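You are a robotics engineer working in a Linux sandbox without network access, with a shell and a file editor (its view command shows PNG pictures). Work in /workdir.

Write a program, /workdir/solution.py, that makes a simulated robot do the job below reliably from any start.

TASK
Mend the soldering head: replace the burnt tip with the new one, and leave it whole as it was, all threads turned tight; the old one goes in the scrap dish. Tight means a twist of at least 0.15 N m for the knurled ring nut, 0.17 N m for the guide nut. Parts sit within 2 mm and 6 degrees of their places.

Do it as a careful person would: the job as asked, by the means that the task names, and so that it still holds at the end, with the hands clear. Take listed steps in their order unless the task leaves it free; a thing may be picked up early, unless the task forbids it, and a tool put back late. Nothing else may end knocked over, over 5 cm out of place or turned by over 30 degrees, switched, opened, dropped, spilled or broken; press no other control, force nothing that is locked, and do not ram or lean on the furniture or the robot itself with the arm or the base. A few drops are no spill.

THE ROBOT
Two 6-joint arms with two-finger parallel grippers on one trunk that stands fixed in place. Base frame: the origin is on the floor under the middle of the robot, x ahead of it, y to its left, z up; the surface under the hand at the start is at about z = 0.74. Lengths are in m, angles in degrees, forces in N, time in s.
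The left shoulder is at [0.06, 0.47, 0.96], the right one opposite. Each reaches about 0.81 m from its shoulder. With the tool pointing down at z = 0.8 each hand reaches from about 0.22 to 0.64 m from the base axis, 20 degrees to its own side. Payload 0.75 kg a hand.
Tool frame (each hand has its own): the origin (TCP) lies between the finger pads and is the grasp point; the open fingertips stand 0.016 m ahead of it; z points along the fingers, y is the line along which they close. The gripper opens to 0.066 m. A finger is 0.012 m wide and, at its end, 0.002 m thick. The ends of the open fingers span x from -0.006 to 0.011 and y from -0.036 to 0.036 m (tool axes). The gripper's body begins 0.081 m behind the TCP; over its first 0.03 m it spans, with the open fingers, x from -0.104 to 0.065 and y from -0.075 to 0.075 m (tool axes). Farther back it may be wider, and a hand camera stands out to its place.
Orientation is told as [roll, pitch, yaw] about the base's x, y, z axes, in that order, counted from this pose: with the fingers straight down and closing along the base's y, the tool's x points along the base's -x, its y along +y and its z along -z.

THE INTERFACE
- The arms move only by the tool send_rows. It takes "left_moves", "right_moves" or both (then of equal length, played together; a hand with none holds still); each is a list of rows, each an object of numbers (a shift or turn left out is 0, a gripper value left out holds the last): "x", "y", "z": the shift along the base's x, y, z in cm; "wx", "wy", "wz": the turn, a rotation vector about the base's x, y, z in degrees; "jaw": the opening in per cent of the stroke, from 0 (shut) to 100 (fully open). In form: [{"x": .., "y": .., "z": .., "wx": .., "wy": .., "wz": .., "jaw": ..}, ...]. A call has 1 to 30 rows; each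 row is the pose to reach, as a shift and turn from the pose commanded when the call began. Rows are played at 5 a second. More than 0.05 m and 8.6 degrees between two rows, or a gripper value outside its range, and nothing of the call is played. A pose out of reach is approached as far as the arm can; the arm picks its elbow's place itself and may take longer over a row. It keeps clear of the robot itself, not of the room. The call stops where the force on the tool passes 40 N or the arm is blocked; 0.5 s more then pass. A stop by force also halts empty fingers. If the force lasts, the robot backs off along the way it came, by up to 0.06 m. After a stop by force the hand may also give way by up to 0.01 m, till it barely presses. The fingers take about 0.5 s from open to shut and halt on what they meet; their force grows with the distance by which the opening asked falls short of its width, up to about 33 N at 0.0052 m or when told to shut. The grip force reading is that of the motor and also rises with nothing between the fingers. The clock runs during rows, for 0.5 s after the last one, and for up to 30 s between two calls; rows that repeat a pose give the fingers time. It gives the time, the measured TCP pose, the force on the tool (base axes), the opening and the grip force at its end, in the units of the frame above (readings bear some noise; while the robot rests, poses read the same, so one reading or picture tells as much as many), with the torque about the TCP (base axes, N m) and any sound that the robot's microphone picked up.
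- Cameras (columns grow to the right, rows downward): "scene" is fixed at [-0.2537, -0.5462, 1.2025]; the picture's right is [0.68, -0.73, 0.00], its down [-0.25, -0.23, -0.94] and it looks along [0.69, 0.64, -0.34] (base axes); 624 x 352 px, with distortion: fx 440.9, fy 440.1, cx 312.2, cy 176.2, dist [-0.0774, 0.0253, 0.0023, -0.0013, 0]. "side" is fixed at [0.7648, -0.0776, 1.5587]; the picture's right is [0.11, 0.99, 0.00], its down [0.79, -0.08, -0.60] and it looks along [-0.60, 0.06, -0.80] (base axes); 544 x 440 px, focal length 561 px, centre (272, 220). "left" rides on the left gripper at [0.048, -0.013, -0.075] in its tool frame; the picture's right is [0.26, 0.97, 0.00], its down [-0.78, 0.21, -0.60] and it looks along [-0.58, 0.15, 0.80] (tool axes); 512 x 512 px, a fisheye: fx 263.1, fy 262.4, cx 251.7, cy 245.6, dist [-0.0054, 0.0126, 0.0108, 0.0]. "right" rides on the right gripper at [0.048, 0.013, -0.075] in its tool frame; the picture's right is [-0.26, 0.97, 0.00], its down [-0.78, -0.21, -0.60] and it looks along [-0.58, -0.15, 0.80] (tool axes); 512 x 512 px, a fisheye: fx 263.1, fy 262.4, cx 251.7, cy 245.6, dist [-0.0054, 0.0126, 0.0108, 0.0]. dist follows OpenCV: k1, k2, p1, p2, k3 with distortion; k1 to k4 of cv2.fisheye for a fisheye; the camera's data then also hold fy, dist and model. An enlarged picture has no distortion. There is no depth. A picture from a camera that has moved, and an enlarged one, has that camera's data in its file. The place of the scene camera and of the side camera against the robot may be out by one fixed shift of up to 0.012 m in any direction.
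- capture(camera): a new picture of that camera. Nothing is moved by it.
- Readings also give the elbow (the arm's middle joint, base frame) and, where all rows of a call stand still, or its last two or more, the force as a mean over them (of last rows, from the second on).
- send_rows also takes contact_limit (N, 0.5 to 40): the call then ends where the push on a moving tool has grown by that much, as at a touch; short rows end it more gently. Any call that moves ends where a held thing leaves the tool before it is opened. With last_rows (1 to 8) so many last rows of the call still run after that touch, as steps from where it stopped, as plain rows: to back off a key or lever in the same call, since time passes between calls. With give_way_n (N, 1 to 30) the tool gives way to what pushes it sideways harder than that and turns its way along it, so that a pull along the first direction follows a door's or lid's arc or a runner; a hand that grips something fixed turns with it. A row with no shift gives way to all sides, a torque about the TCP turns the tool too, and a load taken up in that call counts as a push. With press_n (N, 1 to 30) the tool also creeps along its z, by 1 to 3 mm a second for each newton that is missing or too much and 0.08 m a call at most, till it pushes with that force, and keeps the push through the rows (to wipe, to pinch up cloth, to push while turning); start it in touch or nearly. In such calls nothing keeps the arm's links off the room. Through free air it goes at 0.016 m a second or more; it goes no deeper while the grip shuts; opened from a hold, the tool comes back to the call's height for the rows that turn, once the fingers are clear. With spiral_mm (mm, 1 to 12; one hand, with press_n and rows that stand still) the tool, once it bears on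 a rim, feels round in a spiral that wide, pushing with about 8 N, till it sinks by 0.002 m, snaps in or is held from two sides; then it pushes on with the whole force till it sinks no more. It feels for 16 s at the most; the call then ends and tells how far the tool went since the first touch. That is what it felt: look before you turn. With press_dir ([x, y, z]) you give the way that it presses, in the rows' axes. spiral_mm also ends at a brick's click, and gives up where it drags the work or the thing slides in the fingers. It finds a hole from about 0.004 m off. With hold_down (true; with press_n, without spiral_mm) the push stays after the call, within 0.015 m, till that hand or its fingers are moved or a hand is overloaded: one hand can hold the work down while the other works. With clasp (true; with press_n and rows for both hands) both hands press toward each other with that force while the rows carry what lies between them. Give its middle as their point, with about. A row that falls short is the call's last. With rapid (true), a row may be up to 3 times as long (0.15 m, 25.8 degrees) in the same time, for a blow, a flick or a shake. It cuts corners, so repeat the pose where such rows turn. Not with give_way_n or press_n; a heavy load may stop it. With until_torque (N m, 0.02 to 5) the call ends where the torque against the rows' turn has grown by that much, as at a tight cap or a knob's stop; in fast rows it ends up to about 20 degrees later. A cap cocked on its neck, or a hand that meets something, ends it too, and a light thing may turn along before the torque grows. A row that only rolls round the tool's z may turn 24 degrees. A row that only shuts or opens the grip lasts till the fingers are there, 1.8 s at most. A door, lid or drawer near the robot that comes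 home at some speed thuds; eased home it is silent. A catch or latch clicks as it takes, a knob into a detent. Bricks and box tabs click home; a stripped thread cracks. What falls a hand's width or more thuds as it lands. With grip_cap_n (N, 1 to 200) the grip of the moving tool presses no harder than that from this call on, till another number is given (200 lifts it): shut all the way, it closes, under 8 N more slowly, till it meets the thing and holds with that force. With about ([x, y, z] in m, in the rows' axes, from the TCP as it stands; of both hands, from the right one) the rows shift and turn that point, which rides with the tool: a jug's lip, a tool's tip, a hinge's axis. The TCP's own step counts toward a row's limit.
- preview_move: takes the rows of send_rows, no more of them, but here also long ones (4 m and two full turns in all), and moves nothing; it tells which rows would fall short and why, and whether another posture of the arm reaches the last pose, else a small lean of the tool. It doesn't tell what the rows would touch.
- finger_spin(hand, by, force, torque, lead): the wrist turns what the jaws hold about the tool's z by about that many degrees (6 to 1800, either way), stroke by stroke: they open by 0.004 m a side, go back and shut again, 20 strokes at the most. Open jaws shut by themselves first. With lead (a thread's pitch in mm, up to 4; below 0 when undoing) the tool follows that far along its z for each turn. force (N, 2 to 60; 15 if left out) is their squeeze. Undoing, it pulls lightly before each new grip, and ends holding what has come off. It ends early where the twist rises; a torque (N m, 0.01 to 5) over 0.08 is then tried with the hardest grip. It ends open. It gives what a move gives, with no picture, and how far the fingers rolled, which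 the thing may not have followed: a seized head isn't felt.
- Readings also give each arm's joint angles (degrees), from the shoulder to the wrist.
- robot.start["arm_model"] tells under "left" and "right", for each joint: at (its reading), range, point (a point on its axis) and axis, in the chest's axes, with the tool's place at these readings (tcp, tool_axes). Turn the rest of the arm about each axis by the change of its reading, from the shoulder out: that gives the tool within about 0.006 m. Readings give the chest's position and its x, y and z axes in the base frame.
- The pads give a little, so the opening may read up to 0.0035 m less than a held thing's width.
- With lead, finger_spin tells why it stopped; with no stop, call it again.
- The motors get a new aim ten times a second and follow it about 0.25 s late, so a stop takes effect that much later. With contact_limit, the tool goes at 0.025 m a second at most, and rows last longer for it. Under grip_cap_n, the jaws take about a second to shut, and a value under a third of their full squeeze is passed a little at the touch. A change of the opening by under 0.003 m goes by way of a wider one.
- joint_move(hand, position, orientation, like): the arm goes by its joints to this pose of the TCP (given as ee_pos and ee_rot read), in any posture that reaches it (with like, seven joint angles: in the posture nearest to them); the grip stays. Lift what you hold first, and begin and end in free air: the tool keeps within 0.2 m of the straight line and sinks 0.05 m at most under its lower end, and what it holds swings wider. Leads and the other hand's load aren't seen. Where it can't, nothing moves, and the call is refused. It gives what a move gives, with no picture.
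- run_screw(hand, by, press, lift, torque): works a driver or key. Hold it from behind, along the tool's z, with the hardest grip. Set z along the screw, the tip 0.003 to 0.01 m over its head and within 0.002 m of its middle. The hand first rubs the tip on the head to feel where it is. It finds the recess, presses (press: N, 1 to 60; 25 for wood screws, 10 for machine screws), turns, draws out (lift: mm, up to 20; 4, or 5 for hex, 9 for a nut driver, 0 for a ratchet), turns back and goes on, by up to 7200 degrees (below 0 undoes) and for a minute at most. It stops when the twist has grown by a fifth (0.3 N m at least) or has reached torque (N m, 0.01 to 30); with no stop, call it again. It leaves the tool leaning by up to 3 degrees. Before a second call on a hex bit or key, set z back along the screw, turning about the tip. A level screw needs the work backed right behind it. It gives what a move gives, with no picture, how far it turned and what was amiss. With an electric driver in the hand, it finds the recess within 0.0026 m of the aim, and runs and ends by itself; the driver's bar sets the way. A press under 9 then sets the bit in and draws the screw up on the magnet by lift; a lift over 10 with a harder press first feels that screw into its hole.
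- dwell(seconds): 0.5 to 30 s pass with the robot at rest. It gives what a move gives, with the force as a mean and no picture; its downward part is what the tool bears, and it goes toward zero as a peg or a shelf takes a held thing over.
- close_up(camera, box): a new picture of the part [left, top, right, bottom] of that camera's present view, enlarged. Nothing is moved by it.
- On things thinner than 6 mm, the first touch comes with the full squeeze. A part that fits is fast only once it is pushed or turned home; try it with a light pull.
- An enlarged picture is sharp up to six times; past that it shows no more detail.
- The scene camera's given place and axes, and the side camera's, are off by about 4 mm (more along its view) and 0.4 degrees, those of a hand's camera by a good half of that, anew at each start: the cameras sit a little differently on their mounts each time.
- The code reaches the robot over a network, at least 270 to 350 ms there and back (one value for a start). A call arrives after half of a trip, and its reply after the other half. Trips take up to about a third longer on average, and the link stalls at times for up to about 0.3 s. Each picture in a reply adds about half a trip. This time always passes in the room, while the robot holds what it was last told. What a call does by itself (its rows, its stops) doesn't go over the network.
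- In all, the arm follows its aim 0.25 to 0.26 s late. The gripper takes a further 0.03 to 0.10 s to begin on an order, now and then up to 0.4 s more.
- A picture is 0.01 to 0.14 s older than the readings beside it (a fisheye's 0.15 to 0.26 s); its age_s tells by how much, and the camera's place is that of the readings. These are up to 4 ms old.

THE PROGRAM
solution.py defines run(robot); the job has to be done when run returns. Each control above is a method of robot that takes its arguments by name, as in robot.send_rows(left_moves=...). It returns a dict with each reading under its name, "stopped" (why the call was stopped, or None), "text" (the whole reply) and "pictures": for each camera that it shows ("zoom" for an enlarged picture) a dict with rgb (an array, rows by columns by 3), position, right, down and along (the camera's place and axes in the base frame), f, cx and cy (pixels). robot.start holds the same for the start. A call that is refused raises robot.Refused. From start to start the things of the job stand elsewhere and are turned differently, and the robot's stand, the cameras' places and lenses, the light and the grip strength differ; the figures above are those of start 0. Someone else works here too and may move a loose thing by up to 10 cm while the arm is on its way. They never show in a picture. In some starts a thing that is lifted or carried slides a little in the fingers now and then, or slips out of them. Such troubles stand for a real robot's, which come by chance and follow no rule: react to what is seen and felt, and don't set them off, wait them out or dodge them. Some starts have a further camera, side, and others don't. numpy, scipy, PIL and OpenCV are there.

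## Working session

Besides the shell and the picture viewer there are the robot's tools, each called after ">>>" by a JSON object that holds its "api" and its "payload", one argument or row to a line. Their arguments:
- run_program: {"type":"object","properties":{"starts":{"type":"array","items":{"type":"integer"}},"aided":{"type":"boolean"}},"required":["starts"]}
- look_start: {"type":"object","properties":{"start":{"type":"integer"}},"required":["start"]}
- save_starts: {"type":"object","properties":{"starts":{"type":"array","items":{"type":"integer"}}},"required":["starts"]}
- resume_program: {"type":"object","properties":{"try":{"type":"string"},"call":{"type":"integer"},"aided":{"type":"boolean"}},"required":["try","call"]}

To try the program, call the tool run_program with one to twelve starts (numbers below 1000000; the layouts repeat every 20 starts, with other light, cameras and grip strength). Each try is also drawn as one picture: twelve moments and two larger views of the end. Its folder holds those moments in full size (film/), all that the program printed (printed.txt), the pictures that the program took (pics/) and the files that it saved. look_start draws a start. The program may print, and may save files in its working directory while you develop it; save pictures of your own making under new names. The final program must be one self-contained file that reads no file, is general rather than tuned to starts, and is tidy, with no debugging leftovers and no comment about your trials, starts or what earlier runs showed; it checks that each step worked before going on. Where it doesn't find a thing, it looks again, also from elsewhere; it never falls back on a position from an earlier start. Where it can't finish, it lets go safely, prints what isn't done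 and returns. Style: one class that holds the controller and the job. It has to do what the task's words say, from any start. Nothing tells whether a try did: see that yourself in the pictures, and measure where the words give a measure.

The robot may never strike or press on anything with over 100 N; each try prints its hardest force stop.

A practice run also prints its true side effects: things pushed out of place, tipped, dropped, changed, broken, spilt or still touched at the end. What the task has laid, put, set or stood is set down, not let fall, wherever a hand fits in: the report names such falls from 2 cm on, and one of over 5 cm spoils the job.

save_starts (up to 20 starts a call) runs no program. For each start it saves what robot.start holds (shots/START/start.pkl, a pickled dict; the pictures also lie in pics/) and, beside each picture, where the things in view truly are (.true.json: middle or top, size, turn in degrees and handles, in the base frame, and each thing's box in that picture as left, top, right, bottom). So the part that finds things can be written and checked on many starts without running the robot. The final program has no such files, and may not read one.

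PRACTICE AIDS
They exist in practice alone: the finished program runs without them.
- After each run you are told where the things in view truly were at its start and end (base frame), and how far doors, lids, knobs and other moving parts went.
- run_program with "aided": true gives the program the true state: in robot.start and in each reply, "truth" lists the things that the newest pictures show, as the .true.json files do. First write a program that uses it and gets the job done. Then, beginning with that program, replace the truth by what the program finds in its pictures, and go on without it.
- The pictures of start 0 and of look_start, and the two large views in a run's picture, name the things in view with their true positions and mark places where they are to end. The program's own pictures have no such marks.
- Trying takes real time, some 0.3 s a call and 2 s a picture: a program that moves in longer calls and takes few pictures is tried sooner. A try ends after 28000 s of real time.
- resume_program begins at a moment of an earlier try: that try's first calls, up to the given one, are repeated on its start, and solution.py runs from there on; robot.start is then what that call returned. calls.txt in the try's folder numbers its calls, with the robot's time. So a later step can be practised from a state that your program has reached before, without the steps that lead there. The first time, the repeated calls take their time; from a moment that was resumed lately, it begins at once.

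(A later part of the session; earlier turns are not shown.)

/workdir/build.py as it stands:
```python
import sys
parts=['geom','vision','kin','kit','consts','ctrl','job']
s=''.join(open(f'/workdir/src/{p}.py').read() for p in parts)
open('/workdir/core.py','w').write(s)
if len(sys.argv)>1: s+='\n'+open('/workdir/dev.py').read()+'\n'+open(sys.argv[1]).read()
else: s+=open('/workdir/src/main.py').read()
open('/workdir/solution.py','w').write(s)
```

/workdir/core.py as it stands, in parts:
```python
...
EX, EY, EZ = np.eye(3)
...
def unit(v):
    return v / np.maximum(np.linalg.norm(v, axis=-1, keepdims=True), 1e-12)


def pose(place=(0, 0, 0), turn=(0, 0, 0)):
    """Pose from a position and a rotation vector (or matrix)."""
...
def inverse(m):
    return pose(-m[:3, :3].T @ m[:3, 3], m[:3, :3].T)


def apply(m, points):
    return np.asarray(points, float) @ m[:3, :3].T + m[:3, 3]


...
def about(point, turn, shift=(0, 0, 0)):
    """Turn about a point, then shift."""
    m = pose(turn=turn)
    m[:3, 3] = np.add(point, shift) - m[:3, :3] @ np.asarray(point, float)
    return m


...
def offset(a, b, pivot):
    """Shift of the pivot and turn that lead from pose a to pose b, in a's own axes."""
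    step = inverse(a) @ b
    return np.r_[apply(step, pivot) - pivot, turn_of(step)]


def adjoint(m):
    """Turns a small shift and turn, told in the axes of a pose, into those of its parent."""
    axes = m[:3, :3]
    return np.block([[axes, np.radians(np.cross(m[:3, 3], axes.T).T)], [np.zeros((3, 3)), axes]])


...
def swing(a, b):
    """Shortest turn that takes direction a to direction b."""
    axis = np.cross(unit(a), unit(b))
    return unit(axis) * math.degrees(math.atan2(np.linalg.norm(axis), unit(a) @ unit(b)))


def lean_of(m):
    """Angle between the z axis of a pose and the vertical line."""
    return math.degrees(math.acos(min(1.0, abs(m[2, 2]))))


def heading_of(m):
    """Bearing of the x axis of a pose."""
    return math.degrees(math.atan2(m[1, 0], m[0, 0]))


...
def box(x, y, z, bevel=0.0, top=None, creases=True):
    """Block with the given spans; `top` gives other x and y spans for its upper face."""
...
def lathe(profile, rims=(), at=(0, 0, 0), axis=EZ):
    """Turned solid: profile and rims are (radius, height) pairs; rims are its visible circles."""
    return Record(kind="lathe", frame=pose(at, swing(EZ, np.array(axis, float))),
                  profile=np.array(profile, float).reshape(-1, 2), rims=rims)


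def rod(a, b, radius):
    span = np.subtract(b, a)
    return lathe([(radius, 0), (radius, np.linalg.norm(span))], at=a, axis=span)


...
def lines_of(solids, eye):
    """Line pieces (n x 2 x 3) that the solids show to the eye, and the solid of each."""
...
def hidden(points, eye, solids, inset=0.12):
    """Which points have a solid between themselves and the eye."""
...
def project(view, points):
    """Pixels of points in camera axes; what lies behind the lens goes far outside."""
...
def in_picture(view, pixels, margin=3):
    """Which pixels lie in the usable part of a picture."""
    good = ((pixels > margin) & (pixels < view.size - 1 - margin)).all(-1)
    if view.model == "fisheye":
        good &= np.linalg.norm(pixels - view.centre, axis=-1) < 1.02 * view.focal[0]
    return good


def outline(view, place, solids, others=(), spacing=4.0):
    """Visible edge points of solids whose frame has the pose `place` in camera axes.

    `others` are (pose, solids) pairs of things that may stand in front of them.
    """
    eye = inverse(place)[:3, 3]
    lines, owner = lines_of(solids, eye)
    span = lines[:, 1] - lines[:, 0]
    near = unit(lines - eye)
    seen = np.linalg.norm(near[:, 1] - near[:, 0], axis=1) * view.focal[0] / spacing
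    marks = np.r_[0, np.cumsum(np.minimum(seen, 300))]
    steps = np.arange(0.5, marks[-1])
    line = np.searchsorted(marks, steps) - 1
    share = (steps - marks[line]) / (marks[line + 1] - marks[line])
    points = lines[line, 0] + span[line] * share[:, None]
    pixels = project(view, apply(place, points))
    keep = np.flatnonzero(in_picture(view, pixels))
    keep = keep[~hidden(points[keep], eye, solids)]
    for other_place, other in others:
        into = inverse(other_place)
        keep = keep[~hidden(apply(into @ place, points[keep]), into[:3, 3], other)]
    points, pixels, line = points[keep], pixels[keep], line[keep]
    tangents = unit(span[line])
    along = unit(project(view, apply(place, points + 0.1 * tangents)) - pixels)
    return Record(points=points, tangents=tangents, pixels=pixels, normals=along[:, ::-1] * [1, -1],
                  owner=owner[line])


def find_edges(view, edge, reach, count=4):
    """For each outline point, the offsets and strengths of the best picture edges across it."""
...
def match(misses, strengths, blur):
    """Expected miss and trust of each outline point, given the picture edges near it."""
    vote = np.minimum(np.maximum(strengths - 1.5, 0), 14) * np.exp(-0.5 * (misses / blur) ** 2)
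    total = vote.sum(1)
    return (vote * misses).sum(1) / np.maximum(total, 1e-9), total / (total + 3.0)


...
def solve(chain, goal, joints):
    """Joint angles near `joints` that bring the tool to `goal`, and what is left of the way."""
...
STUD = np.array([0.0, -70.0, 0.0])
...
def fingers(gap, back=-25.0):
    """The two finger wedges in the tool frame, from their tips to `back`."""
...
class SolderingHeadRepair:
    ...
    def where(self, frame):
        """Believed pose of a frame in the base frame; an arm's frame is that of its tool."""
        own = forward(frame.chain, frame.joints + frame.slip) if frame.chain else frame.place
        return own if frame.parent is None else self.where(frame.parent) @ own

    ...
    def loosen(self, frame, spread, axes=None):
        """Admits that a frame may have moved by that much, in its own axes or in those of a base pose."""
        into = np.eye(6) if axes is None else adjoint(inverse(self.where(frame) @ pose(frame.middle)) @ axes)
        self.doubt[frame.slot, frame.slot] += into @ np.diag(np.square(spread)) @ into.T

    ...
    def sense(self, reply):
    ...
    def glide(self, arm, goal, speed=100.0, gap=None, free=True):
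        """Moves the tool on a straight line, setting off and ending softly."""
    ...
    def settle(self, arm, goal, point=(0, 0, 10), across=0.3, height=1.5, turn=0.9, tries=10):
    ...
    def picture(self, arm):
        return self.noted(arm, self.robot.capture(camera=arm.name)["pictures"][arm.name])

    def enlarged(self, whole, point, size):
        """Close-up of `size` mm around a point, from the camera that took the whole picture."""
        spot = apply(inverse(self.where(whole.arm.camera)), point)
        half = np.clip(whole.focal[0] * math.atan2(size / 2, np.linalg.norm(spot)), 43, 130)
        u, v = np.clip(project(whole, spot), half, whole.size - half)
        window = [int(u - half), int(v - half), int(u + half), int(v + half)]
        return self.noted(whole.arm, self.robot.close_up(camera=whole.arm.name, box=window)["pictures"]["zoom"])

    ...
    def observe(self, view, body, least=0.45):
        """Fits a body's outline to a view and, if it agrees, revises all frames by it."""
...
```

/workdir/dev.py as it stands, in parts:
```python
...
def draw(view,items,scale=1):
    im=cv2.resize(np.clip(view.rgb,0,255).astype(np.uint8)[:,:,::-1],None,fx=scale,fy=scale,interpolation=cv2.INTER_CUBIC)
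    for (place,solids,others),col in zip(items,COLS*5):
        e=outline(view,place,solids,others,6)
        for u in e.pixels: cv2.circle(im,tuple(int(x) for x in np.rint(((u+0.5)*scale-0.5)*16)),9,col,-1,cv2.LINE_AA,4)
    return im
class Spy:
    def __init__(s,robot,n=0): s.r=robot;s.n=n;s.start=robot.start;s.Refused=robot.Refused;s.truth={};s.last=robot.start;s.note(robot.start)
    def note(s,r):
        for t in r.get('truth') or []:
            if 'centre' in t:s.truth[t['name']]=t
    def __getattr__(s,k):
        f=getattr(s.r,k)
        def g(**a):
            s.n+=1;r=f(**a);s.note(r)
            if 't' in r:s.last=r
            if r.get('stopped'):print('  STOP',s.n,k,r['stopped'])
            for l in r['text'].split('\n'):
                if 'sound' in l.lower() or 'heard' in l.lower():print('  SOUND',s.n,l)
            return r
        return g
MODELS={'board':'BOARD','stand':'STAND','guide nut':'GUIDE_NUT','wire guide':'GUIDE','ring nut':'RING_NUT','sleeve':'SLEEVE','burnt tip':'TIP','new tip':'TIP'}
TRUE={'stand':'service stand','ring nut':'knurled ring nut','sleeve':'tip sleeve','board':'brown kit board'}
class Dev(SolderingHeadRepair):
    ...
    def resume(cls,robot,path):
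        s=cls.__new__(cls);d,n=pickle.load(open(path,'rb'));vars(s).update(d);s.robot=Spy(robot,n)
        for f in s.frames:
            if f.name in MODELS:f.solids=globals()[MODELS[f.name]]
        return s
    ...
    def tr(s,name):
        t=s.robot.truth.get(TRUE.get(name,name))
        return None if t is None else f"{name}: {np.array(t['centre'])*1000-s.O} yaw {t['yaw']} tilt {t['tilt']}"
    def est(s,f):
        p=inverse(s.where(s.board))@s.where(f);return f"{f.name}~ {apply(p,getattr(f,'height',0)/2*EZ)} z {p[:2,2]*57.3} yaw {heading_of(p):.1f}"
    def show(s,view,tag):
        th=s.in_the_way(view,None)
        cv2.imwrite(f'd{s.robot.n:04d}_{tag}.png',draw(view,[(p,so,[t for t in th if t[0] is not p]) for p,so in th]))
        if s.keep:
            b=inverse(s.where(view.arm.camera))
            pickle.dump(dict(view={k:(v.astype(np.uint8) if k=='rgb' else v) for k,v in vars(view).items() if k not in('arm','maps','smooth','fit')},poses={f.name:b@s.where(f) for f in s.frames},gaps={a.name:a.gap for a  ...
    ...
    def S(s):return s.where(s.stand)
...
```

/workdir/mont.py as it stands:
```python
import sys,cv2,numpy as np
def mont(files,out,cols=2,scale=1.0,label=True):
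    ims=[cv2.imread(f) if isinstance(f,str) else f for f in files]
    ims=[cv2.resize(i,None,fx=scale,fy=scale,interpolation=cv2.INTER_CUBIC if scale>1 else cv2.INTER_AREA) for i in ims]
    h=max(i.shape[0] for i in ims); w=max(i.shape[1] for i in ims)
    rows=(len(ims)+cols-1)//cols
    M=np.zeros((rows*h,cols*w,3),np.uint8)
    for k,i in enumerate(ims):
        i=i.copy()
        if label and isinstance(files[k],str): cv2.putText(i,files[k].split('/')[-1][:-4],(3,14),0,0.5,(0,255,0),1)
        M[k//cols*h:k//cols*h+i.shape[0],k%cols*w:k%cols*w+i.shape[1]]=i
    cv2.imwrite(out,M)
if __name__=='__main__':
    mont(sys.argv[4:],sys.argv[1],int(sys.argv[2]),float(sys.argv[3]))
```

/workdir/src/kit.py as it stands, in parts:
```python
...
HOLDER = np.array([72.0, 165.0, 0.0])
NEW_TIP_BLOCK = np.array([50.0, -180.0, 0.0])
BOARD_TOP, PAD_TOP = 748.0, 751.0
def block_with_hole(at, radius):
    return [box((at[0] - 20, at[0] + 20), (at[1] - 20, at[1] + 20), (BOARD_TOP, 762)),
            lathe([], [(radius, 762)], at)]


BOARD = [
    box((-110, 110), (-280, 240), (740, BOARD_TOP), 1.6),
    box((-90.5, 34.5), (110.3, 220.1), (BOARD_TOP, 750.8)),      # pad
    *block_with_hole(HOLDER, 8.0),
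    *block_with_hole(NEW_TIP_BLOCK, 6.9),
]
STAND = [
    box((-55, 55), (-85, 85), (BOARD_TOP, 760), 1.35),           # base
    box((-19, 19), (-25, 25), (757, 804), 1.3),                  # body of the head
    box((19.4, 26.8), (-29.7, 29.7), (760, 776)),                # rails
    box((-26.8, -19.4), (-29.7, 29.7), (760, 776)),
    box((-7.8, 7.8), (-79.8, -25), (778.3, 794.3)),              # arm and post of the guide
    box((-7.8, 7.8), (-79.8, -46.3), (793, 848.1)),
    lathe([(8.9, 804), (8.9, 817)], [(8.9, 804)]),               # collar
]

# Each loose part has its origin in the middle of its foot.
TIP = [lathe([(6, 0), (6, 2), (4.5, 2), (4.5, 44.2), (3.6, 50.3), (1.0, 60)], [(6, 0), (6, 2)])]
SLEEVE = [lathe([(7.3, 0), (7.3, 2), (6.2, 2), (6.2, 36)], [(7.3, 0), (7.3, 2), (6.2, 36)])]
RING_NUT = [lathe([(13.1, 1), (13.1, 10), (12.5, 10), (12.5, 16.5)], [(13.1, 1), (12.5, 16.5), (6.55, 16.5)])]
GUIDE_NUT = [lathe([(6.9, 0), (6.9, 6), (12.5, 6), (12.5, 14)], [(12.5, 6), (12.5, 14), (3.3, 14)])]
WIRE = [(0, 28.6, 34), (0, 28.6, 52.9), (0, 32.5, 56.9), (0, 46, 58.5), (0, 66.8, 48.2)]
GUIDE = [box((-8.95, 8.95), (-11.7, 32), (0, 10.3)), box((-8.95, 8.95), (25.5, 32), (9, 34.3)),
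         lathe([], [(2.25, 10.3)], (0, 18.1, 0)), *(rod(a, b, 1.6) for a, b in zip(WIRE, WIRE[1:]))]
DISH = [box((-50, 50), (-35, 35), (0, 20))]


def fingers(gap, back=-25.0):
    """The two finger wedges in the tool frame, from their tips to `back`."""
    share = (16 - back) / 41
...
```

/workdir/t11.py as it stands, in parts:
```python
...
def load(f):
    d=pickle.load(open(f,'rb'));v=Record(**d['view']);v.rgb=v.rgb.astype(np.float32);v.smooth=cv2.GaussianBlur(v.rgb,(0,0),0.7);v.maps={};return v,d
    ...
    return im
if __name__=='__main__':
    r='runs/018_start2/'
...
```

View /workdir/v/a.png

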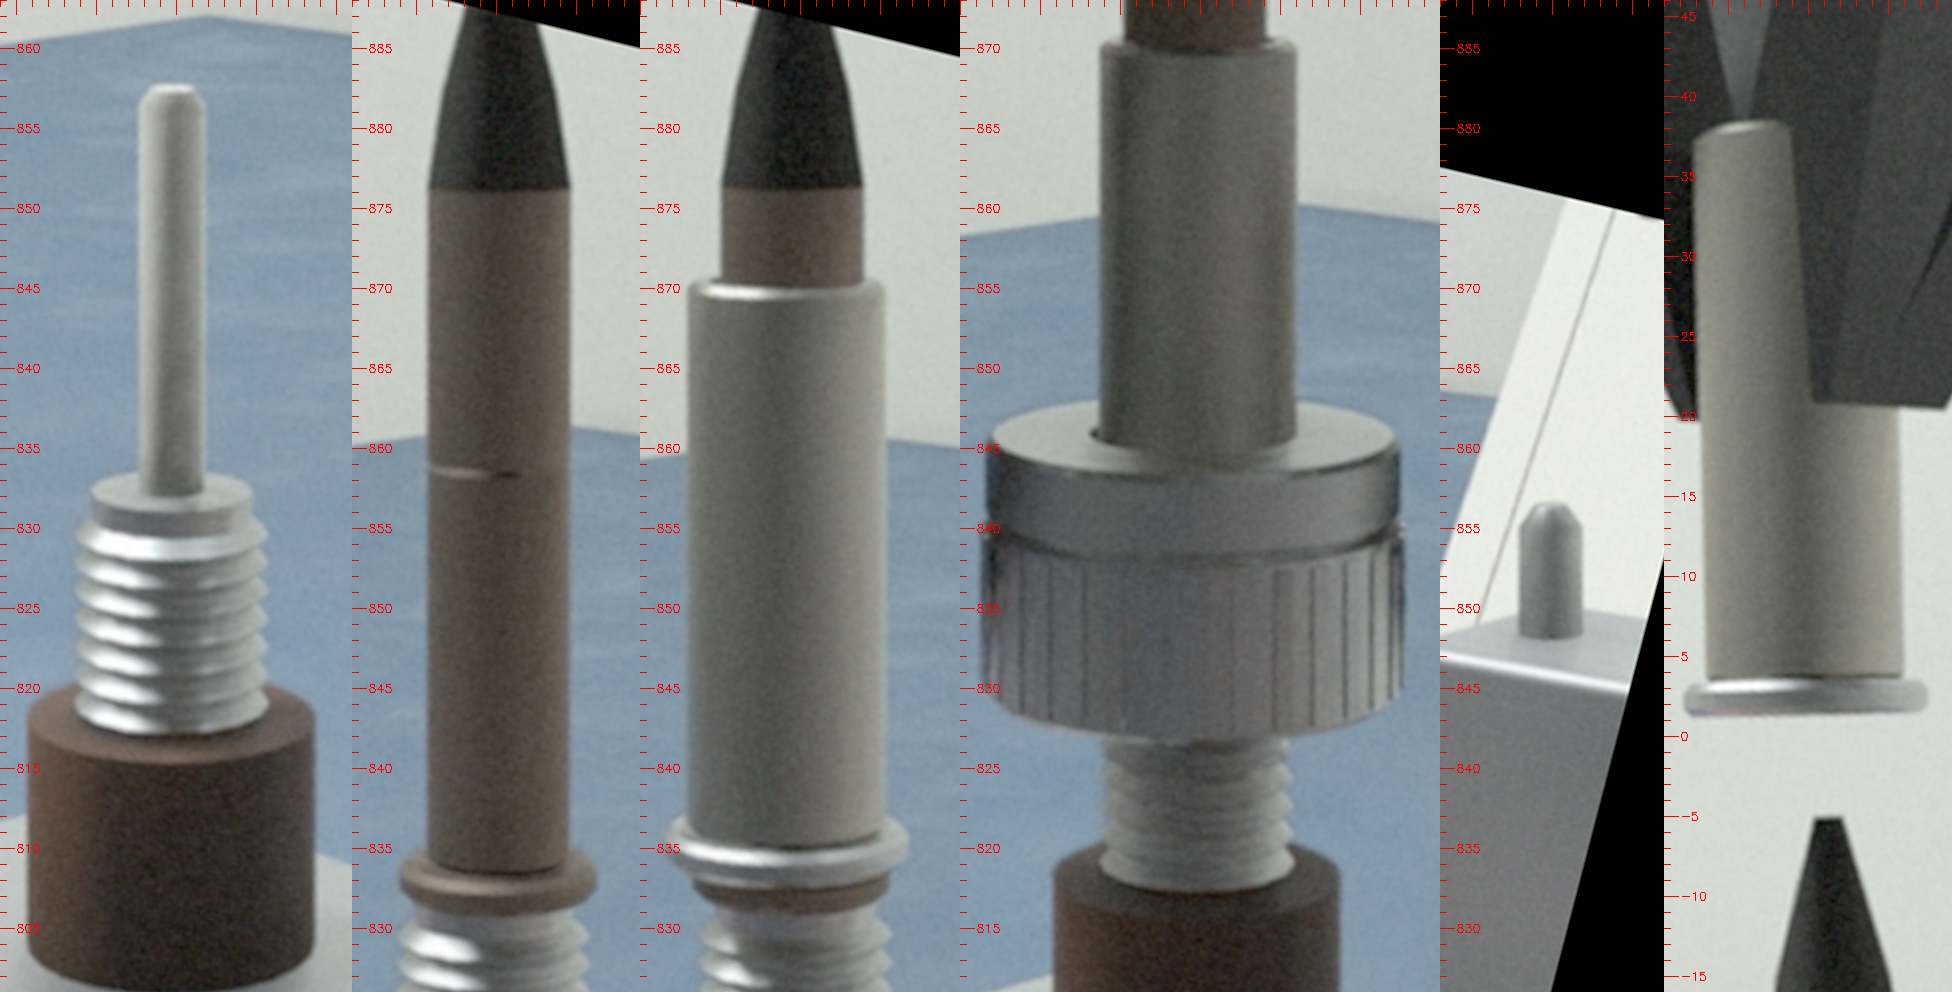

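```bash
cd /workdir && cat > bundle2.py <<'EOF'
exec(open('/workdir/t11.py').read().split("if __name__")[0].replace("owner=owner[line])","owner=owner[line])"))
import glob,os,re
np.set_printoptions(linewidth=200,suppress=True,precision=2)
P0=dict(bx=110,by0=-280,by1=240,bb=1.6,px0=-90.5,px1=34.5,py0=110.3,py1=220.1,pz=751,hx=72,hy=165,hr=8,nx=50,ny=-180,nr=6.9,kw=20,kz=762,
 sx=55,sy=85,sz=760,sb=1.35,ox=19,oy=25,oz=804,ob=1.3,r0=19.4,r1=26.8,ry=29.7,rz=776,ax=7.8,az0=778.3,az1=794.3,qy0=-79.8,qy1=-46.3,qz=848.1,cr=9,cz=818,tr=6,nkr=5,
 rr=2,rtop=857.5,rch=1.3,sr=3,stop=870,sch=2,pr=2,ptop=856.5,pch=1,py=-52,
 Tf=6,Tf0=0.4,Tf1=1.6,Tr=4.5,Tz1=44.2,Tr2=3.5,Tz2=51,Tr3=0.9,
 Sf=7.5,Sf0=0.4,Sf1=1.6,Sr=6.1,Sz=35.4,Si=4.8,Sz2=36,
 Rk=13.1,Rk0=1,Rk1=11,Ru=12.7,Rz=16,Rh=6.55,Rt=12.3,Rzt=16.4,
 Nk=12.5,Nk0=6.3,Nk1=13.3,Nt=11.8,Nz=14,Nh=3.3,
 Gx=8.95,Gy0=-11.7,Gy1=32,Gz=10.2,Gu=25.5,Guz=34.2,Gh=2.25,Ghy=18,Gs=3.3,Wr=1.6,W0y=28.6,W1z=52.9,W2y=32.5,W2z=56.9,W3y=46,W3z=58.5,W4y=66.8,W4z=48.2)
def models(P):
    p=Record(**P)
    blk=lambda x,y,r:[box((x-p.kw,x+p.kw),(y-p.kw,y+p.kw),(748,p.kz)),lathe([],[(r,p.kz)],(x,y,0))]
    W=[(0,p.W0y,34),(0,p.W0y,p.W1z),(0,p.W2y,p.W2z),(0,p.W3y,p.W3z),(0,p.W4y,p.W4z)]
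    tip=[lathe([(p.Tf,p.Tf0),(p.Tf,p.Tf1),(p.Tr,2),(p.Tr,p.Tz1),(p.Tr2,p.Tz2),(p.Tr3,60)],[(p.Tf,p.Tf0)])]
    return {'board':[box((-p.bx,p.bx),(p.by0,p.by1),(740,748),p.bb),box((p.px0,p.px1),(p.py0,p.py1),(748,p.pz)),*blk(p.hx,p.hy,p.hr),*blk(p.nx,p.ny,p.nr)],
    'stand':[box((-p.sx,p.sx),(-p.sy,p.sy),(748,p.sz),p.sb),box((-p.ox,p.ox),(-p.oy,p.oy),(757,p.oz),p.ob),box((p.r0,p.r1),(-p.ry,p.ry),(760,p.rz)),box((-p.r1,-p.r0),(-p.ry,p.ry),(760,p.rz)),
      box((-p.ax,p.ax),(p.qy0,-25),(p.az0,p.az1)),box((-p.ax,p.ax),(p.qy0,p.qy1),(793,p.qz)),
      lathe([(p.cr,p.oz),(p.cr,p.cz),(p.tr,p.cz),(p.tr,830),(p.nkr,830),(p.nkr,832),(p.rr,832),(p.rr,p.rtop-0.8),(p.rch,p.rtop)],[(p.cr,p.oz),(p.cr,p.cz),(p.nkr,832)]),
      lathe([(p.sr,848),(p.sr,p.stop-1),(p.sch,p.stop)],[(p.sr,848),(p.sch,p.stop)],STUD),lathe([(p.pr,848),(p.pr,p.ptop-1.5),(p.pch,p.ptop)],[(p.pr,848),(p.pch,p.ptop)],(0,p.py,0))],
    'burnt tip':tip,'new tip':tip,
    'sleeve':[lathe([(p.Sf,p.Sf0),(p.Sf,p.Sf1),(p.Sr,2),(p.Sr,p.Sz),(p.Si,p.Sz2)],[(p.Sf,p.Sf0),(p.Sr,2),(p.Sr,p.Sz),(p.Si,p.Sz2)])],
    'ring nut':[lathe([(p.Rk,p.Rk0),(p.Rk,p.Rk1),(p.Ru,p.Rk1),(p.Ru,p.Rz),(p.Rt,p.Rzt)],[(p.Rk,p.Rk0),(p.Rt,p.Rzt),(p.Rh,p.Rzt)])],
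    'guide nut':[lathe([(6.9,0),(6.9,6),(p.Nk,p.Nk0),(p.Nk,p.Nk1),(p.Nt,p.Nz)],[(p.Nk,p.Nk0),(p.Nk,p.Nk1),(p.Nh,p.Nz)])],
    'wire guide':[box((-p.Gx,p.Gx),(p.Gy0,p.Gy1),(0,p.Gz)),box((-p.Gx,p.Gx),(p.Gu,p.Gy1),(9,p.Guz)),lathe([],[(p.Gh,p.Gz)],(0,p.Ghy,0)),lathe([],[(p.Gs,p.Gz)]),*(rod(a,b,p.Wr) for a,b in zip(W,W[1:]))]}
HOME={'guide nut':(0,-70,858),'wire guide':(0,-70,848),'ring nut':(0,0,825),'sleeve':(0,0,834),'burnt tip':(0,0,832)}
def groups(files):
    G=[]
    for f in files:
        v,d=load(f)
        if v.model or not G:G.append(Record(views=[],name=f))
        G[-1].views.append(v);G[-1].d=d
    for g in G:
        po=g.d['poses'];g.cam=po['board'];b=inverse(g.cam)
        g.place={'stand':b@po['stand']};g.prior={'stand':(pose(g.place['stand'][:3,3]*[1,1,0],heading_of(g.place['stand'])*EZ),(1,1,.001,.001,.001,1))};g.parent={'stand':'board'}
        for n in list(HOME)+['new tip']:
            rel=inverse(po['stand'])@po[n];onb=b@po[n]
            if n in HOME and np.linalg.norm(rel[:2,3]-HOME[n][:2])<1.5 and rel[2,3]-HOME[n][2]<8:
                g.parent[n]='stand';up=rel[2,3]-HOME[n][2]>1.45 or (n=='guide nut' and 'e' in g.name[-7:]) or (n=='ring nut' and '_e' in g.name)
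                s=0.03 if 'nut' in n else 0.2
                g.prior[n]=(pose(np.r_[HOME[n][:2],rel[2,3] if up else HOME[n][2]]),(s,s,1 if up else .01,s,s,.5 if n=='wire guide' else .01))
            elif onb[2,3]<753.5:
                g.parent[n]='board';g.prior[n]=(pose(np.r_[onb[:2,3],748 if onb[2,3]<749.5 else 751],heading_of(onb)*EZ),(1,1,.01,.1,.1,2 if n=='wire guide' else .01))
            else:
                g.parent[n]='board';up=lean_of(onb)<5;g.prior[n]=(pose(onb[:3,3],heading_of(onb)*EZ) if up else onb,(2,2,2,.6 if up else 3,.6 if up else 3,2 if n=='wire guide' else .01))
            g.place[n]=g.prior[n][0]
        g.fing=[(po[a],fingers(gp,-70)) for a,gp in g.d['gaps'].items()]
    return G
def incam(g,n):return g.cam if n=='board' else incam(g,g.parent[n])@g.place[n]
def outline2(view,place,solids,others,spacing):
    eye=inverse(place)[:3,3];lines,owner=lines_of(solids,eye);near=unit(lines-eye)
    seen=np.linalg.norm(near[:,1]-near[:,0],axis=1)*view.focal[0]/spacing;marks=np.r_[0,np.cumsum(np.minimum(seen,300))]
    steps=np.arange(0.5,marks[-1]);line=np.searchsorted(marks,steps)-1;share=(steps-marks[line])/(marks[line+1]-marks[line])
    span=lines[:,1]-lines[:,0];points=lines[line,0]+span[line]*share[:,None];pix=project(view,apply(place,points))
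    keep=np.flatnonzero(in_picture(view,pix));keep=keep[~hidden(points[keep],eye,solids)]
    for op,o in others:
        into=inverse(op);keep=keep[~hidden(apply(into@place,points[keep]),into[:3,3],o)]
    points,pix,line,share=points[keep],pix[keep],line[keep],share[keep]
    along=unit(project(view,apply(place,points+0.1*unit(span[line])))-pix)
    return Record(points=points,pixels=pix,normals=along[:,::-1]*[1,-1],line=line,share=share,eye=eye,n=len(lines),owner=owner[line])
def adjust(G,P,iters):
    names=list(P0)
    for it,(bw,bz) in enumerate(iters):
        M=models(P);Ms={k:models({**P,k:P[k]+0.01}) for k in names}
        eye0=np.array([90.,-60,1000])
        dep={n:[k for k in names if any(np.abs(lines_of(Ms[k][n],e)[0]-lines_of(M[n],e)[0]).max()>0 for e in (eye0,-eye0*[1,1,-.1],np.array([-90.,60,1000])))] for n in M}
        A=np.eye(len(names))/0.5**2;b=-A@np.array([P[k]-P0[k] for k in names]);back=[];tot={}
        for g in G:
            bodies=list(g.place);nl=6+6*len(bodies);N=nl+len(names);H=np.zeros((N,N));r=np.zeros(N);H[:6,:6]=np.eye(6)*0.01
            sl={n:slice(6+6*i,12+6*i) for i,n in enumerate(bodies)}
            for n in bodies:
                w=1/np.square(g.prior[n][1]);H[sl[n],sl[n]]=np.diag(w);r[sl[n]]=-w*offset(g.prior[n][0],g.place[n],np.zeros(3))
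            for v in g.views:
                bl=bw if v.model else bz
                for n in M:
                    pl=incam(g,n);e=outline2(v,pl,M[n],g.fing+[(incam(g,m),M[m]) for m in M if m!=n],3 if v.model else 5)
                    if len(e.points)<10:continue
                    off,st=find_edges(v,e,math.ceil(2.5*bl));miss,trust=match(off,st,bl)
                    X=apply(pl,e.points);gp=np.stack([((project(v,X+0.01*ax)-e.pixels)*e.normals).sum(1)/0.01 for ax in np.eye(3)],1)
                    tw=np.c_[gp,np.radians(np.cross(X,gp))];J=np.zeros((len(X),N));J[:,:6]=tw;m=n
                    while m!='board':J[:,sl[m]]=tw@adjoint(incam(g,m));m=g.parent[m]
                    for k in dep[n]:
                        l=lines_of(Ms[k][n],e.eye)[0]
                        if len(l)==e.n:
                            d=(l[e.line,0]+(l[e.line,1]-l[e.line,0])*e.share[:,None]-e.points)/0.01
                            if np.abs(d).max()<20:J[:,nl+names.index(k)]=(d@pl[:3,:3].T*gp).sum(1)
                    w=trust/(4*bl**2)*(0.5 if v.model else 1);H+=J.T*w@J;r+=J.T@(w*miss)
                    t=tot.setdefault((n,v.model is None),[0,0,0]);t[0]+=(trust*(abs(miss)<1.2*bl)).sum();t[1]+=len(miss);t[2]+=(trust*miss**2).sum()
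            Hi=np.linalg.inv(H[:nl,:nl]);A+=H[nl:,nl:]-H[nl:,:nl]@Hi@H[:nl,nl:];b+=r[nl:]-H[nl:,:nl]@Hi@r[:nl];back.append((g,sl,Hi,H[:nl,nl:],r[:nl]))
        dp=np.linalg.solve(A,b)*(it>0)
        for k,d in zip(names,dp):P[k]+=d
        for g,sl,Hi,B,r in back:
            d=Hi@(r-B@dp);g.cam=pose(d[:3],d[3:6])@g.cam
            for n in sl:g.place[n]=g.place[n]@pose(d[sl[n]][:3],d[sl[n]][3:])
        print(it,'max dp %.2f'%abs(dp).max(),' '.join('%s%s %.2f/%.2f'%(n[:7],'z' if z else '',t[0]/t[1],math.sqrt(t[2]/t[0])) for (n,z),t in sorted(tot.items())),flush=True)
    sd=np.sqrt(np.diag(np.linalg.inv(A)))
    print('  '.join('%s %.2f±%.2f'%(k,P[k],s) for k,s in zip(names,sd)))
if __name__=='__main__':
    files=[f for r in sys.argv[1:] for f in sorted(glob.glob(f'runs/{r}*/v0*.pkl')) if not f.endswith('_f.pkl')]
    G=groups(files);print(len(G),len(files));P=dict(P0)
    adjust(G,P,[(2,6),(1.5,4),(1.2,3),(1,2.5),(.8,2),(.7,1.5),(.7,1.3),(.7,1.2),(.7,1.2),(.7,1.2)])
    pickle.dump((P,[(g.name,g.cam,g.place,g.parent) for g in G]),open('bundle2.pkl','wb'))
    exec(open('dev.py').read().split('class Spy')[0]);M=models(P);os.makedirs('v/b',exist_ok=True)
    for i,g in enumerate(G):
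        for j,v in enumerate(g.views):
            if not v.model:
                th=[(incam(g,n),M[n]) for n in M];cv2.imwrite(f'v/b/{i:02d}_{j}.png',draw(v,[(p,so,[t for t in th if t[0] is not p]+g.fing) for p,so in th]))
EOF
time OMP_NUM_THREADS=1 python bundle2.py 014 017 018 020
```

```text
52 102
0 max dp 0.00 board 0.78/0.54 boardz 0.78/1.93 burnt t 0.75/0.93 burnt tz 0.82/1.90 guide n 0.74/1.09 guide nz 0.67/4.87 new tip 0.81/0.84 new tipz 0.88/2.71 ring nu 0.79/0.89 ring nuz 0.78/2.99 sleeve 0.75/1.05 sleevez 0.76/3.43 stand 0.76/0.67 standz 0.78/2.22 wire gu 0.72/1.06 wire guz 0.74/3.52
1 max dp 0.50 board 0.77/0.43 boardz 0.76/1.31 burnt t 0.75/0.58 burnt tz 0.81/1.03 guide n 0.74/0.64 guide nz 0.79/1.78 new tip 0.78/0.69 new tipz 0.86/1.89 ring nu 0.78/0.63 ring nuz 0.75/1.99 sleeve 0.72/0.77 sleevez 0.74/2.05 stand 0.73/0.55 standz 0.76/1.52 wire gu 0.69/0.81 wire guz 0.75/2.03Traceback (most recent call last):
  File "/workdir/bundle2.py", line 102, in <module>
    adjust(G,P,[(2,6),(1.5,4),(1.2,3),(1,2.5),(.8,2),(.7,1.5),(.7,1.3),(.7,1.2),(.7,1.2),(.7,1.2)])
    ~~~~~~^^^^^^^^^^^^^^^^^^^^^^^^^^^^^^^^^^^^^^^^^^^^^^^^^^^^^^^^^^^^^^^^^^^^^^^^^^^^^^^^^^^^^^^^^
  File "/workdir/bundle2.py", line 67, in adjust
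    dep={n:[k for k in names if any(np.abs(lines_of(Ms[k][n],e)[0]-lines_of(M[n],e)[0]).max()>0 for e in (eye0,-eye0*[1,1,-.1],np.array([-90.,60,1000])))] for n in M}
                                ~~~^^^^^^^^^^^^^^^^^^^^^^^^^^^^^^^^^^^^^^^^^^^^^^^^^^^^^^^^^^^^^^^^^^^^^^^^^^^^^^^^^^^^^^^^^^^^^^^^^^^^^^^^^^^^^^^^^^^^^^
  File "/workdir/bundle2.py", line 67, in <genexpr>
    dep={n:[k for k in names if any(np.abs(lines_of(Ms[k][n],e)[0]-lines_of(M[n],e)[0]).max()>0 for e in (eye0,-eye0*[1,1,-.1],np.array([-90.,60,1000])))] for n in M}
                                           ~~~~~~~~~~~~~~~~~~~~~~~^~~~~~~~~~~~~~~~~~~~
ValueError: operands could not be broadcast together with shapes (298,2,3) (300,2,3) 

real	0m16.998s
user	0m16.080s
sys	0m0.748s
```

```bash
cd /workdir && python - <<'EOF'
s=open('bundle2.py').read()
s=s.replace("        dep={n:","        if it==0:dep={n:")
open('bundle2.py','w').write(s)
EOF
time OMP_NUM_THREADS=1 python bundle2.py 014 017 018 020 | tail -3; python mont.py v/a.png 5 0.75 $(ls v/b/*.png | awk 'NR%2==0' | head -25)
```

```text
8 max dp 0.06 board 0.72/0.32 boardz 0.72/0.33 burnt t 0.70/0.40 burnt tz 0.76/0.39 guide n 0.66/0.45 guide nz 0.70/0.65 new tip 0.62/0.54 new tipz 0.80/0.46 ring nu 0.71/0.38 ring nuz 0.68/0.62 sleeve 0.56/0.53 sleevez 0.67/0.46 stand 0.63/0.45 standz 0.63/0.70 wire gu 0.57/0.49 wire guz 0.70/0.56
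9 max dp 0.04 board 0.72/0.32 boardz 0.72/0.33 burnt t 0.70/0.40 burnt tz 0.76/0.39 guide n 0.66/0.45 guide nz 0.70/0.64 new tip 0.62/0.54 new tipz 0.80/0.45 ring nu 0.70/0.38 ring nuz 0.68/0.61 sleeve 0.57/0.53 sleevez 0.67/0.46 stand 0.63/0.45 standz 0.64/0.68 wire gu 0.57/0.49 wire guz 0.70/0.55
bx 109.69±0.09  by0 -279.60±0.25  by1 240.11±0.17  bb 1.01±0.23  px0 -90.45±0.09  px1 34.42±0.10  py0 110.13±0.11  py1 220.31±0.15  pz 750.79±0.10  hx 72.04±0.09  hy 165.09±0.13  hr 8.29±0.04  nx 50.03±0.10  ny -179.88±0.15  nr 6.60±0.14  kw 20.08±0.03  kz 762.06±0.07  sx 54.03±0.06  sy 83.88±0.08  sz 761.63±0.19  sb 0.94±0.25  ox 18.93±0.03  oy 24.71±0.03  oz 803.96±0.06  ob 1.23±0.11  r0 19.35±0.02  r1 26.83±0.03  ry 29.70±0.04  rz 775.43±0.10  ax 7.73±0.01  az0 777.67±0.21  az1 793.56±0.10  qy0 -79.75±0.07  qy1 -46.35±0.04  qz 847.74±0.05  cr 8.97±0.02  cz 818.02±0.06  tr 5.83±0.04  nkr 5.01±0.04  rr 1.99±0.04  rtop 857.37±0.36  rch 1.30±0.50  sr 2.98±0.03  stop 870.12±0.13  sch 2.01±0.04  pr 1.99±0.03  ptop 856.08±0.08  pch 1.00±0.07  py -52.04±0.05  Tf 6.12±0.04  Tf0 0.18±0.09  Tf1 1.60±0.50  Tr 4.47±0.02  Tz1 44.24±0.29  Tr2 3.43±0.09  Tz2 50.63±0.39  Tr3 0.89±0.05  Sf 7.62±0.04  Sf0 0.16±0.07  Sf1 1.60±0.50  Sr 6.20±0.01  Sz 35.63±0.06  Si 4.83±0.02  Sz2 36.08±0.07  Rk 13.12±0.02  Rk0 0.81±0.10  Rk1 11.00±0.50  Ru 12.99±0.03  Rz 16.00±0.50  Rh 6.56±0.01  Rt 12.53±0.01  Rzt 16.50±0.09  Nk 12.48±0.01  Nk0 5.53±0.13  Nk1 13.69±0.13  Nt 11.80±0.50  Nz 14.24±0.13  Nh 3.33±0.01  Gx 8.99±0.01  Gy0 -11.98±0.06  Gy1 32.02±0.05  Gz 10.06±0.07  Gu 25.71±0.05  Guz 34.09±0.10  Gh 2.31±0.04  Ghy 18.18±0.07  Gs 3.32±0.03  Wr 1.60±0.01  W0y 28.81±0.05  W1z 52.77±0.11  W2y 32.81±0.10  W2z 56.63±0.11  W3y 46.42±0.14  W3z 58.43±0.11  W4y 66.75±0.45  W4z 48.11±0.26
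real	1m15.819s
user	1m13.222s
sys	0m0.474s
```

View /workdir/v/a.png

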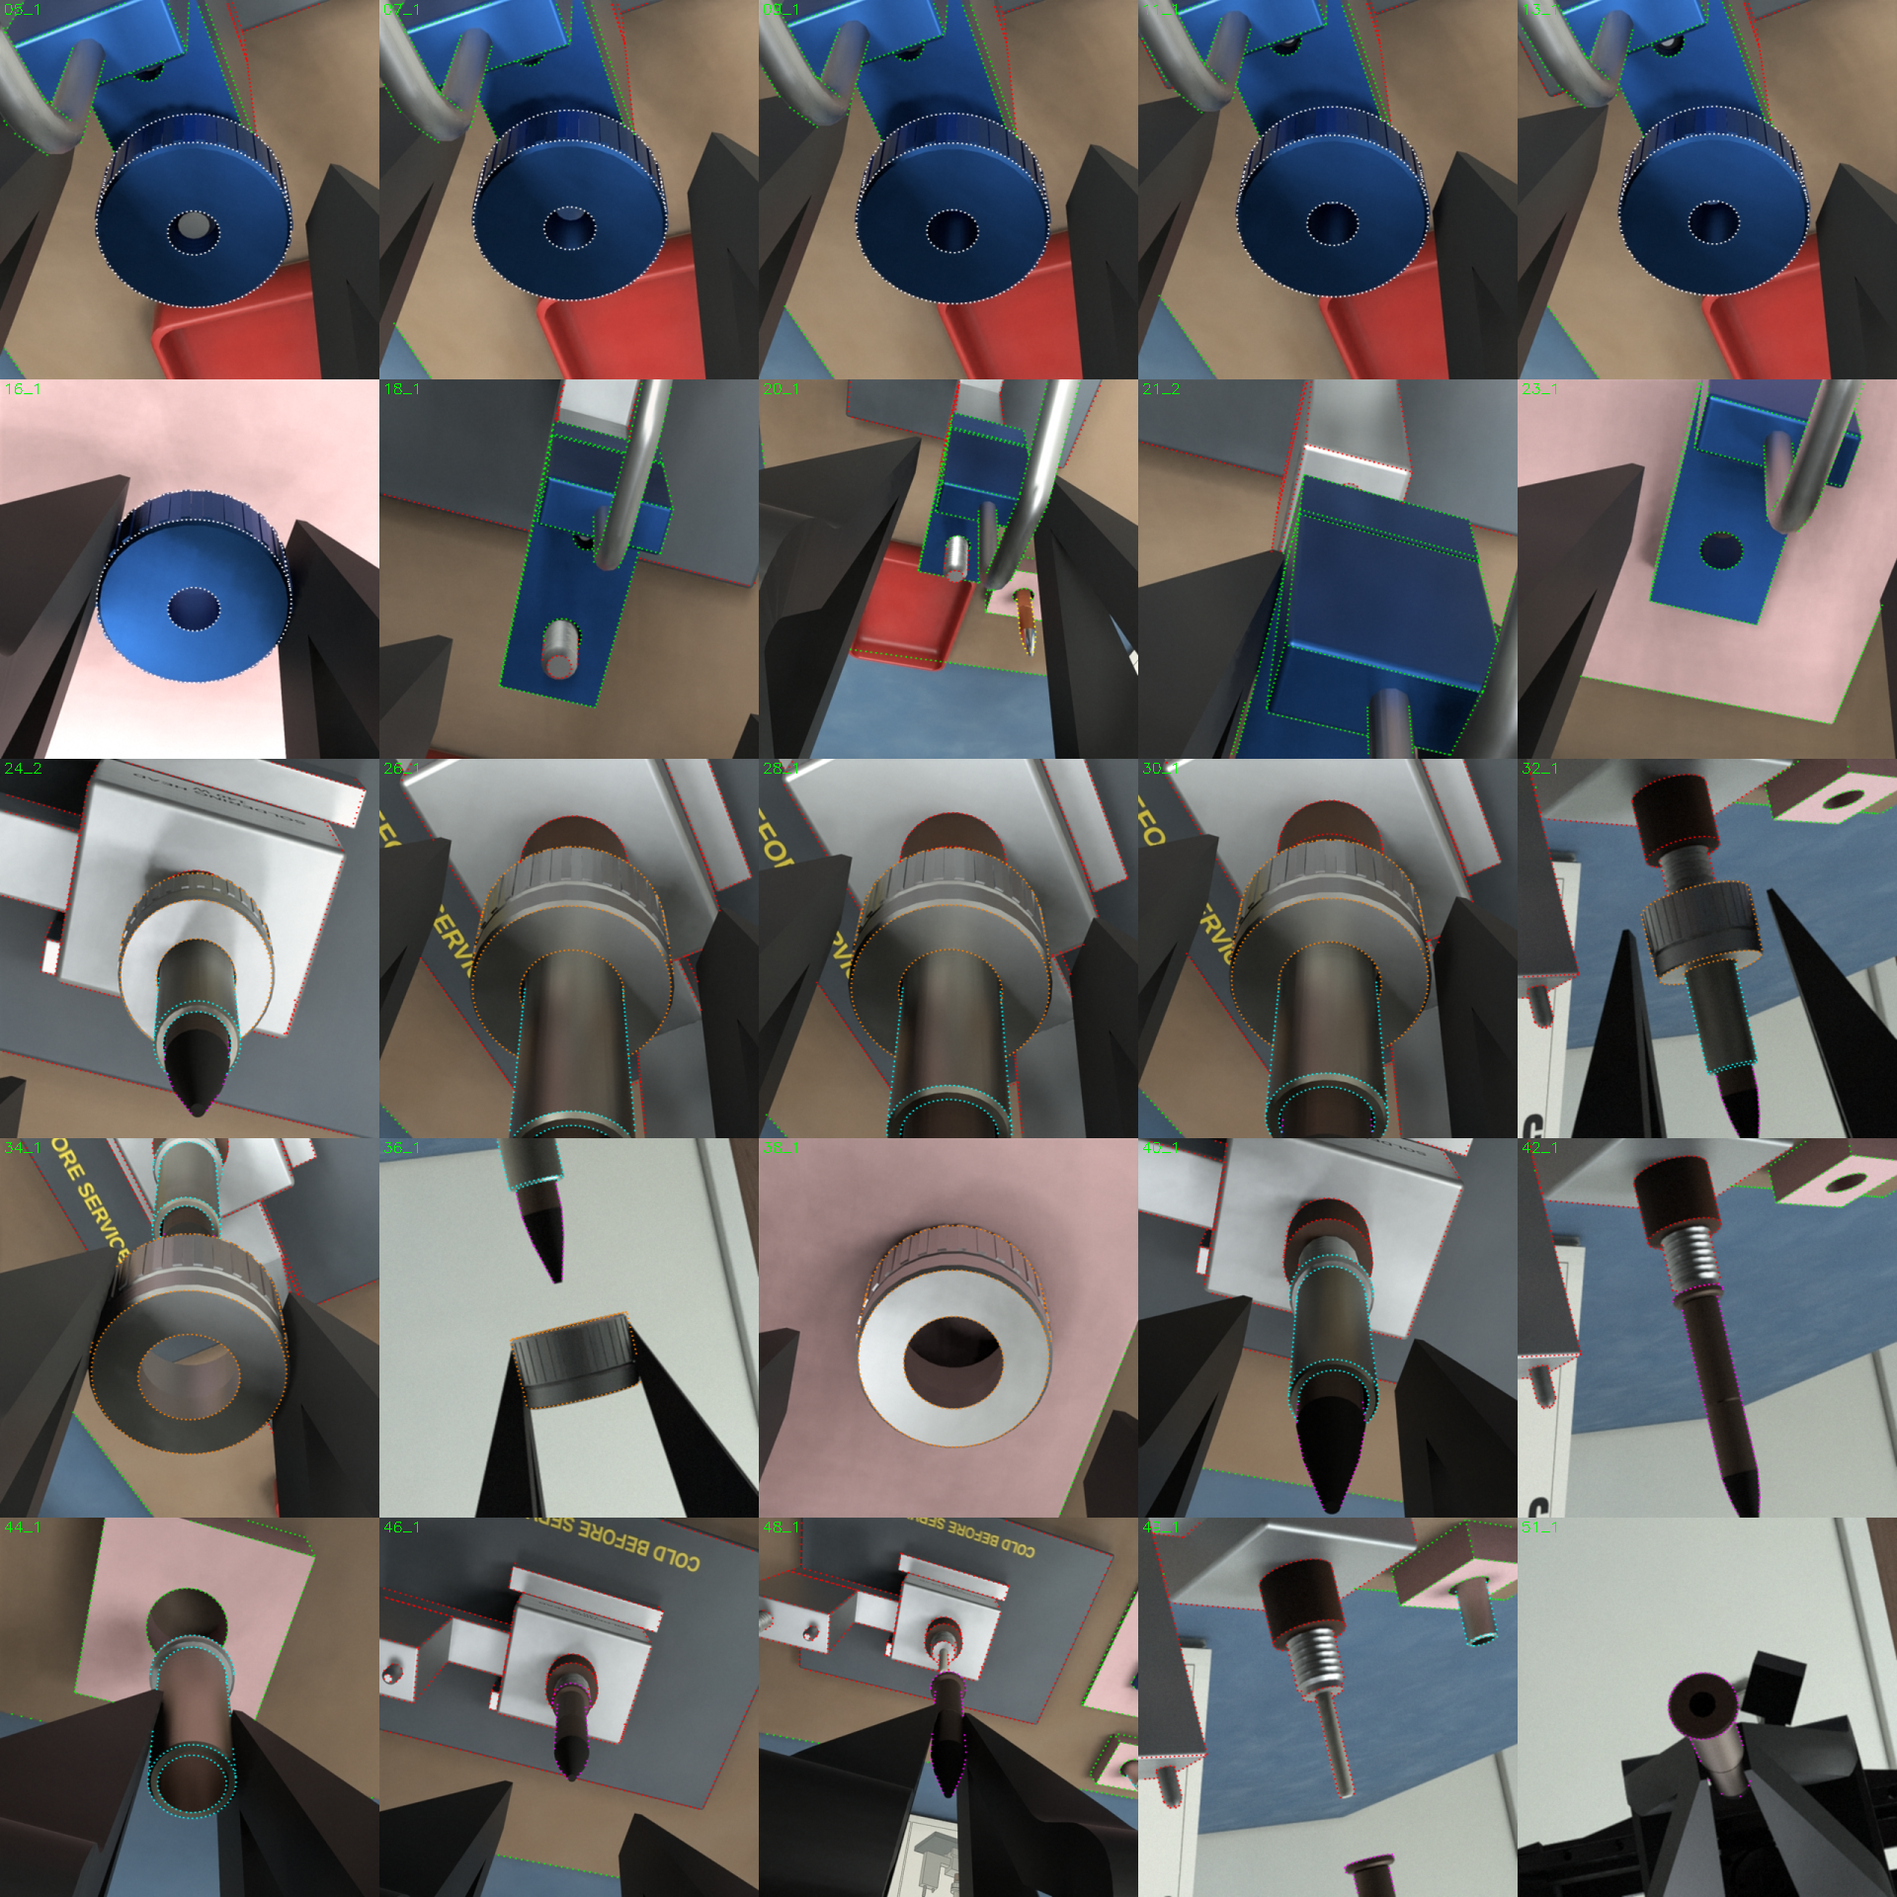

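```bash
cd /workdir && python - <<'EOF'
s=open('src/kit.py').read()
a=s.index('BOARD = [');b=s.index('DISH =')
s=s[:a]+'''BOARD = [
    box((-109.8, 109.8), (-279.7, 240), (740, BOARD_TOP), 1.1),
    box((-90.4, 34.4), (110.1, 220.2), (BOARD_TOP, 750.8)),      # pad
    *block_with_hole(HOLDER, 8.3),
    *block_with_hole(NEW_TIP_BLOCK, 6.7),
]
STAND = [
    box((-54, 54), (-83.9, 83.9), (BOARD_TOP, 761.6), 1.0),      # base
    box((-18.95, 18.95), (-24.7, 24.7), (757, 804), 1.25),       # body of the head
    box((19.35, 26.8), (-29.7, 29.7), (761, 775.5)),             # rails
    box((-26.8, -19.35), (-29.7, 29.7), (761, 775.5)),
    box((-7.75, 7.75), (-79.75, -25), (777.7, 793.6)),           # arm and post of the guide
    box((-7.75, 7.75), (-79.75, -46.35), (793, 847.8)),
    lathe([(9, 804), (9, 818), (5.85, 818), (5.85, 830), (5, 830), (5, 832), (2, 832), (2, 856.6), (1.3, 857.4)],
          [(9, 804), (9, 818), (5, 832)]),                       # collar, thread and heater rod
    lathe([(3, 848), (3, 869), (2, 870)], [(3, 848), (2, 870)], STUD),
    lathe([(2, 848), (2, 854.5), (1, 856)], [(2, 848), (1, 856)], (0, -52, 0)),    # dowel pin
]

# Each loose part has its origin in the middle of its foot.
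TIP = [lathe([(6.1, 0.2), (6.1, 1.6), (4.5, 2), (4.5, 44.2), (3.45, 50.6), (0.9, 60)], [(6.1, 0.2)])]
SLEEVE = [lathe([(7.6, 0.2), (7.6, 1.6), (6.2, 2), (6.2, 35.6), (4.8, 36)],
                [(7.6, 0.2), (6.2, 2), (6.2, 35.6), (4.8, 36)])]
RING_NUT = [lathe([(13.1, 0.8), (13.1, 11), (13, 11), (13, 16), (12.5, 16.5)], [(13.1, 0.8), (12.5, 16.5), (6.55, 16.5)])]
GUIDE_NUT = [lathe([(6.9, 0), (6.9, 5.4), (12.5, 5.4), (12.5, 13.5), (11.8, 14)], [(12.5, 5.4), (12.5, 13.5), (3.33, 14.05)])]
WIRE = [(0, 28.8, 34), (0, 28.8, 52.8), (0, 32.8, 56.6), (0, 46.4, 58.4), (0, 66.7, 48.1)]
GUIDE = [box((-9, 9), (-12, 32), (0, 10)), box((-9, 9), (25.7, 32), (9, 34)),
         lathe([], [(2.3, 10)], (0, 18.1, 0)), lathe([], [(3.3, 10)]), *(rod(a, b, 1.6) for a, b in zip(WIRE, WIRE[1:]))]
'''+s[b:]
open('src/kit.py','w').write(s)
EOF
cat > exp11.py <<'EOF'
def run(robot):
    s=Dev.resume(robot,'/workdir/runs/018_start2/state_end.pkl');L,R=s.arms;s.verbose=True
    p=s.old_tip
    s.loosen(p,(1,0.3,1,0.5,2,0),s.where(L));s.loosen(s.stand,(1,1,0,0,0,1))
    def both(tag):
        for a in (L,R):
            v=s.picture(a);s.observe(v,s.stand);s.observe(v,s.board)
            z=s.enlarged(v,apply(s.S(),(0,0,858)),70);s.observe(z,s.stand);s.observe(z,p);s.show(z,tag)
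            print('   grip',p.place[:3,3],p.place[:2,2]*57.3)
    both('a');s.verbose=False
    rng=np.random.default_rng(0)
    def gl(z,dx=0,dy=0):
        h=s.where(L);place=s.S()@pose((dx,dy,z));w=s.where(p)
        return about(w[:3,3],swing(w[:3,2],EZ),place[:3,3]-w[:3,3])@h
    foot=lambda:apply(inverse(s.S())@s.where(p),(0,0,0))
    for off in (0,0,0.5,0.5,1,1,1,1.5,1.5,2):
        a=rng.uniform(0,6.28);dx,dy=off*math.cos(a),off*math.sin(a)
        n=s.robot.n;ok=s.settle(L,gl(860.5,dx,dy),point=p.place[:3,3],across=0.35,height=1.2);f0=foot();n=s.robot.n-n
        s.glide(L,gl(852,dx,dy),20,free=False);f1=foot()
        print('off',off,'settle',ok,n,'hover',f0,'after',f1,'F',L.force,'IN' if f1[2]<855.5 else 'blocked')
        s.glide(L,gl(864,dx,dy),30,free=False)
    s.verbose=True;both('b')
    print(s.tr('stand'),s.est(s.stand))
    s.settle(L,gl(860.5,1.5,0),point=p.place[:3,3],across=0.35,height=1.2);print(foot())
    r=s.sense(s.robot.send_rows(left_moves=[{}]*3,press_n=5,spiral_mm=3,press_dir=[0,0,-1]));print(r['text'][:600]);print(foot(),L.force)
    print([l for l in r['text'].split('\n') if ':' not in l or len(l)>90])
    both('c');print(s.tr('stand'),s.tr('burnt tip'),s.est(p))
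EOF
python build.py exp11.py
```

```text
(no output)
```

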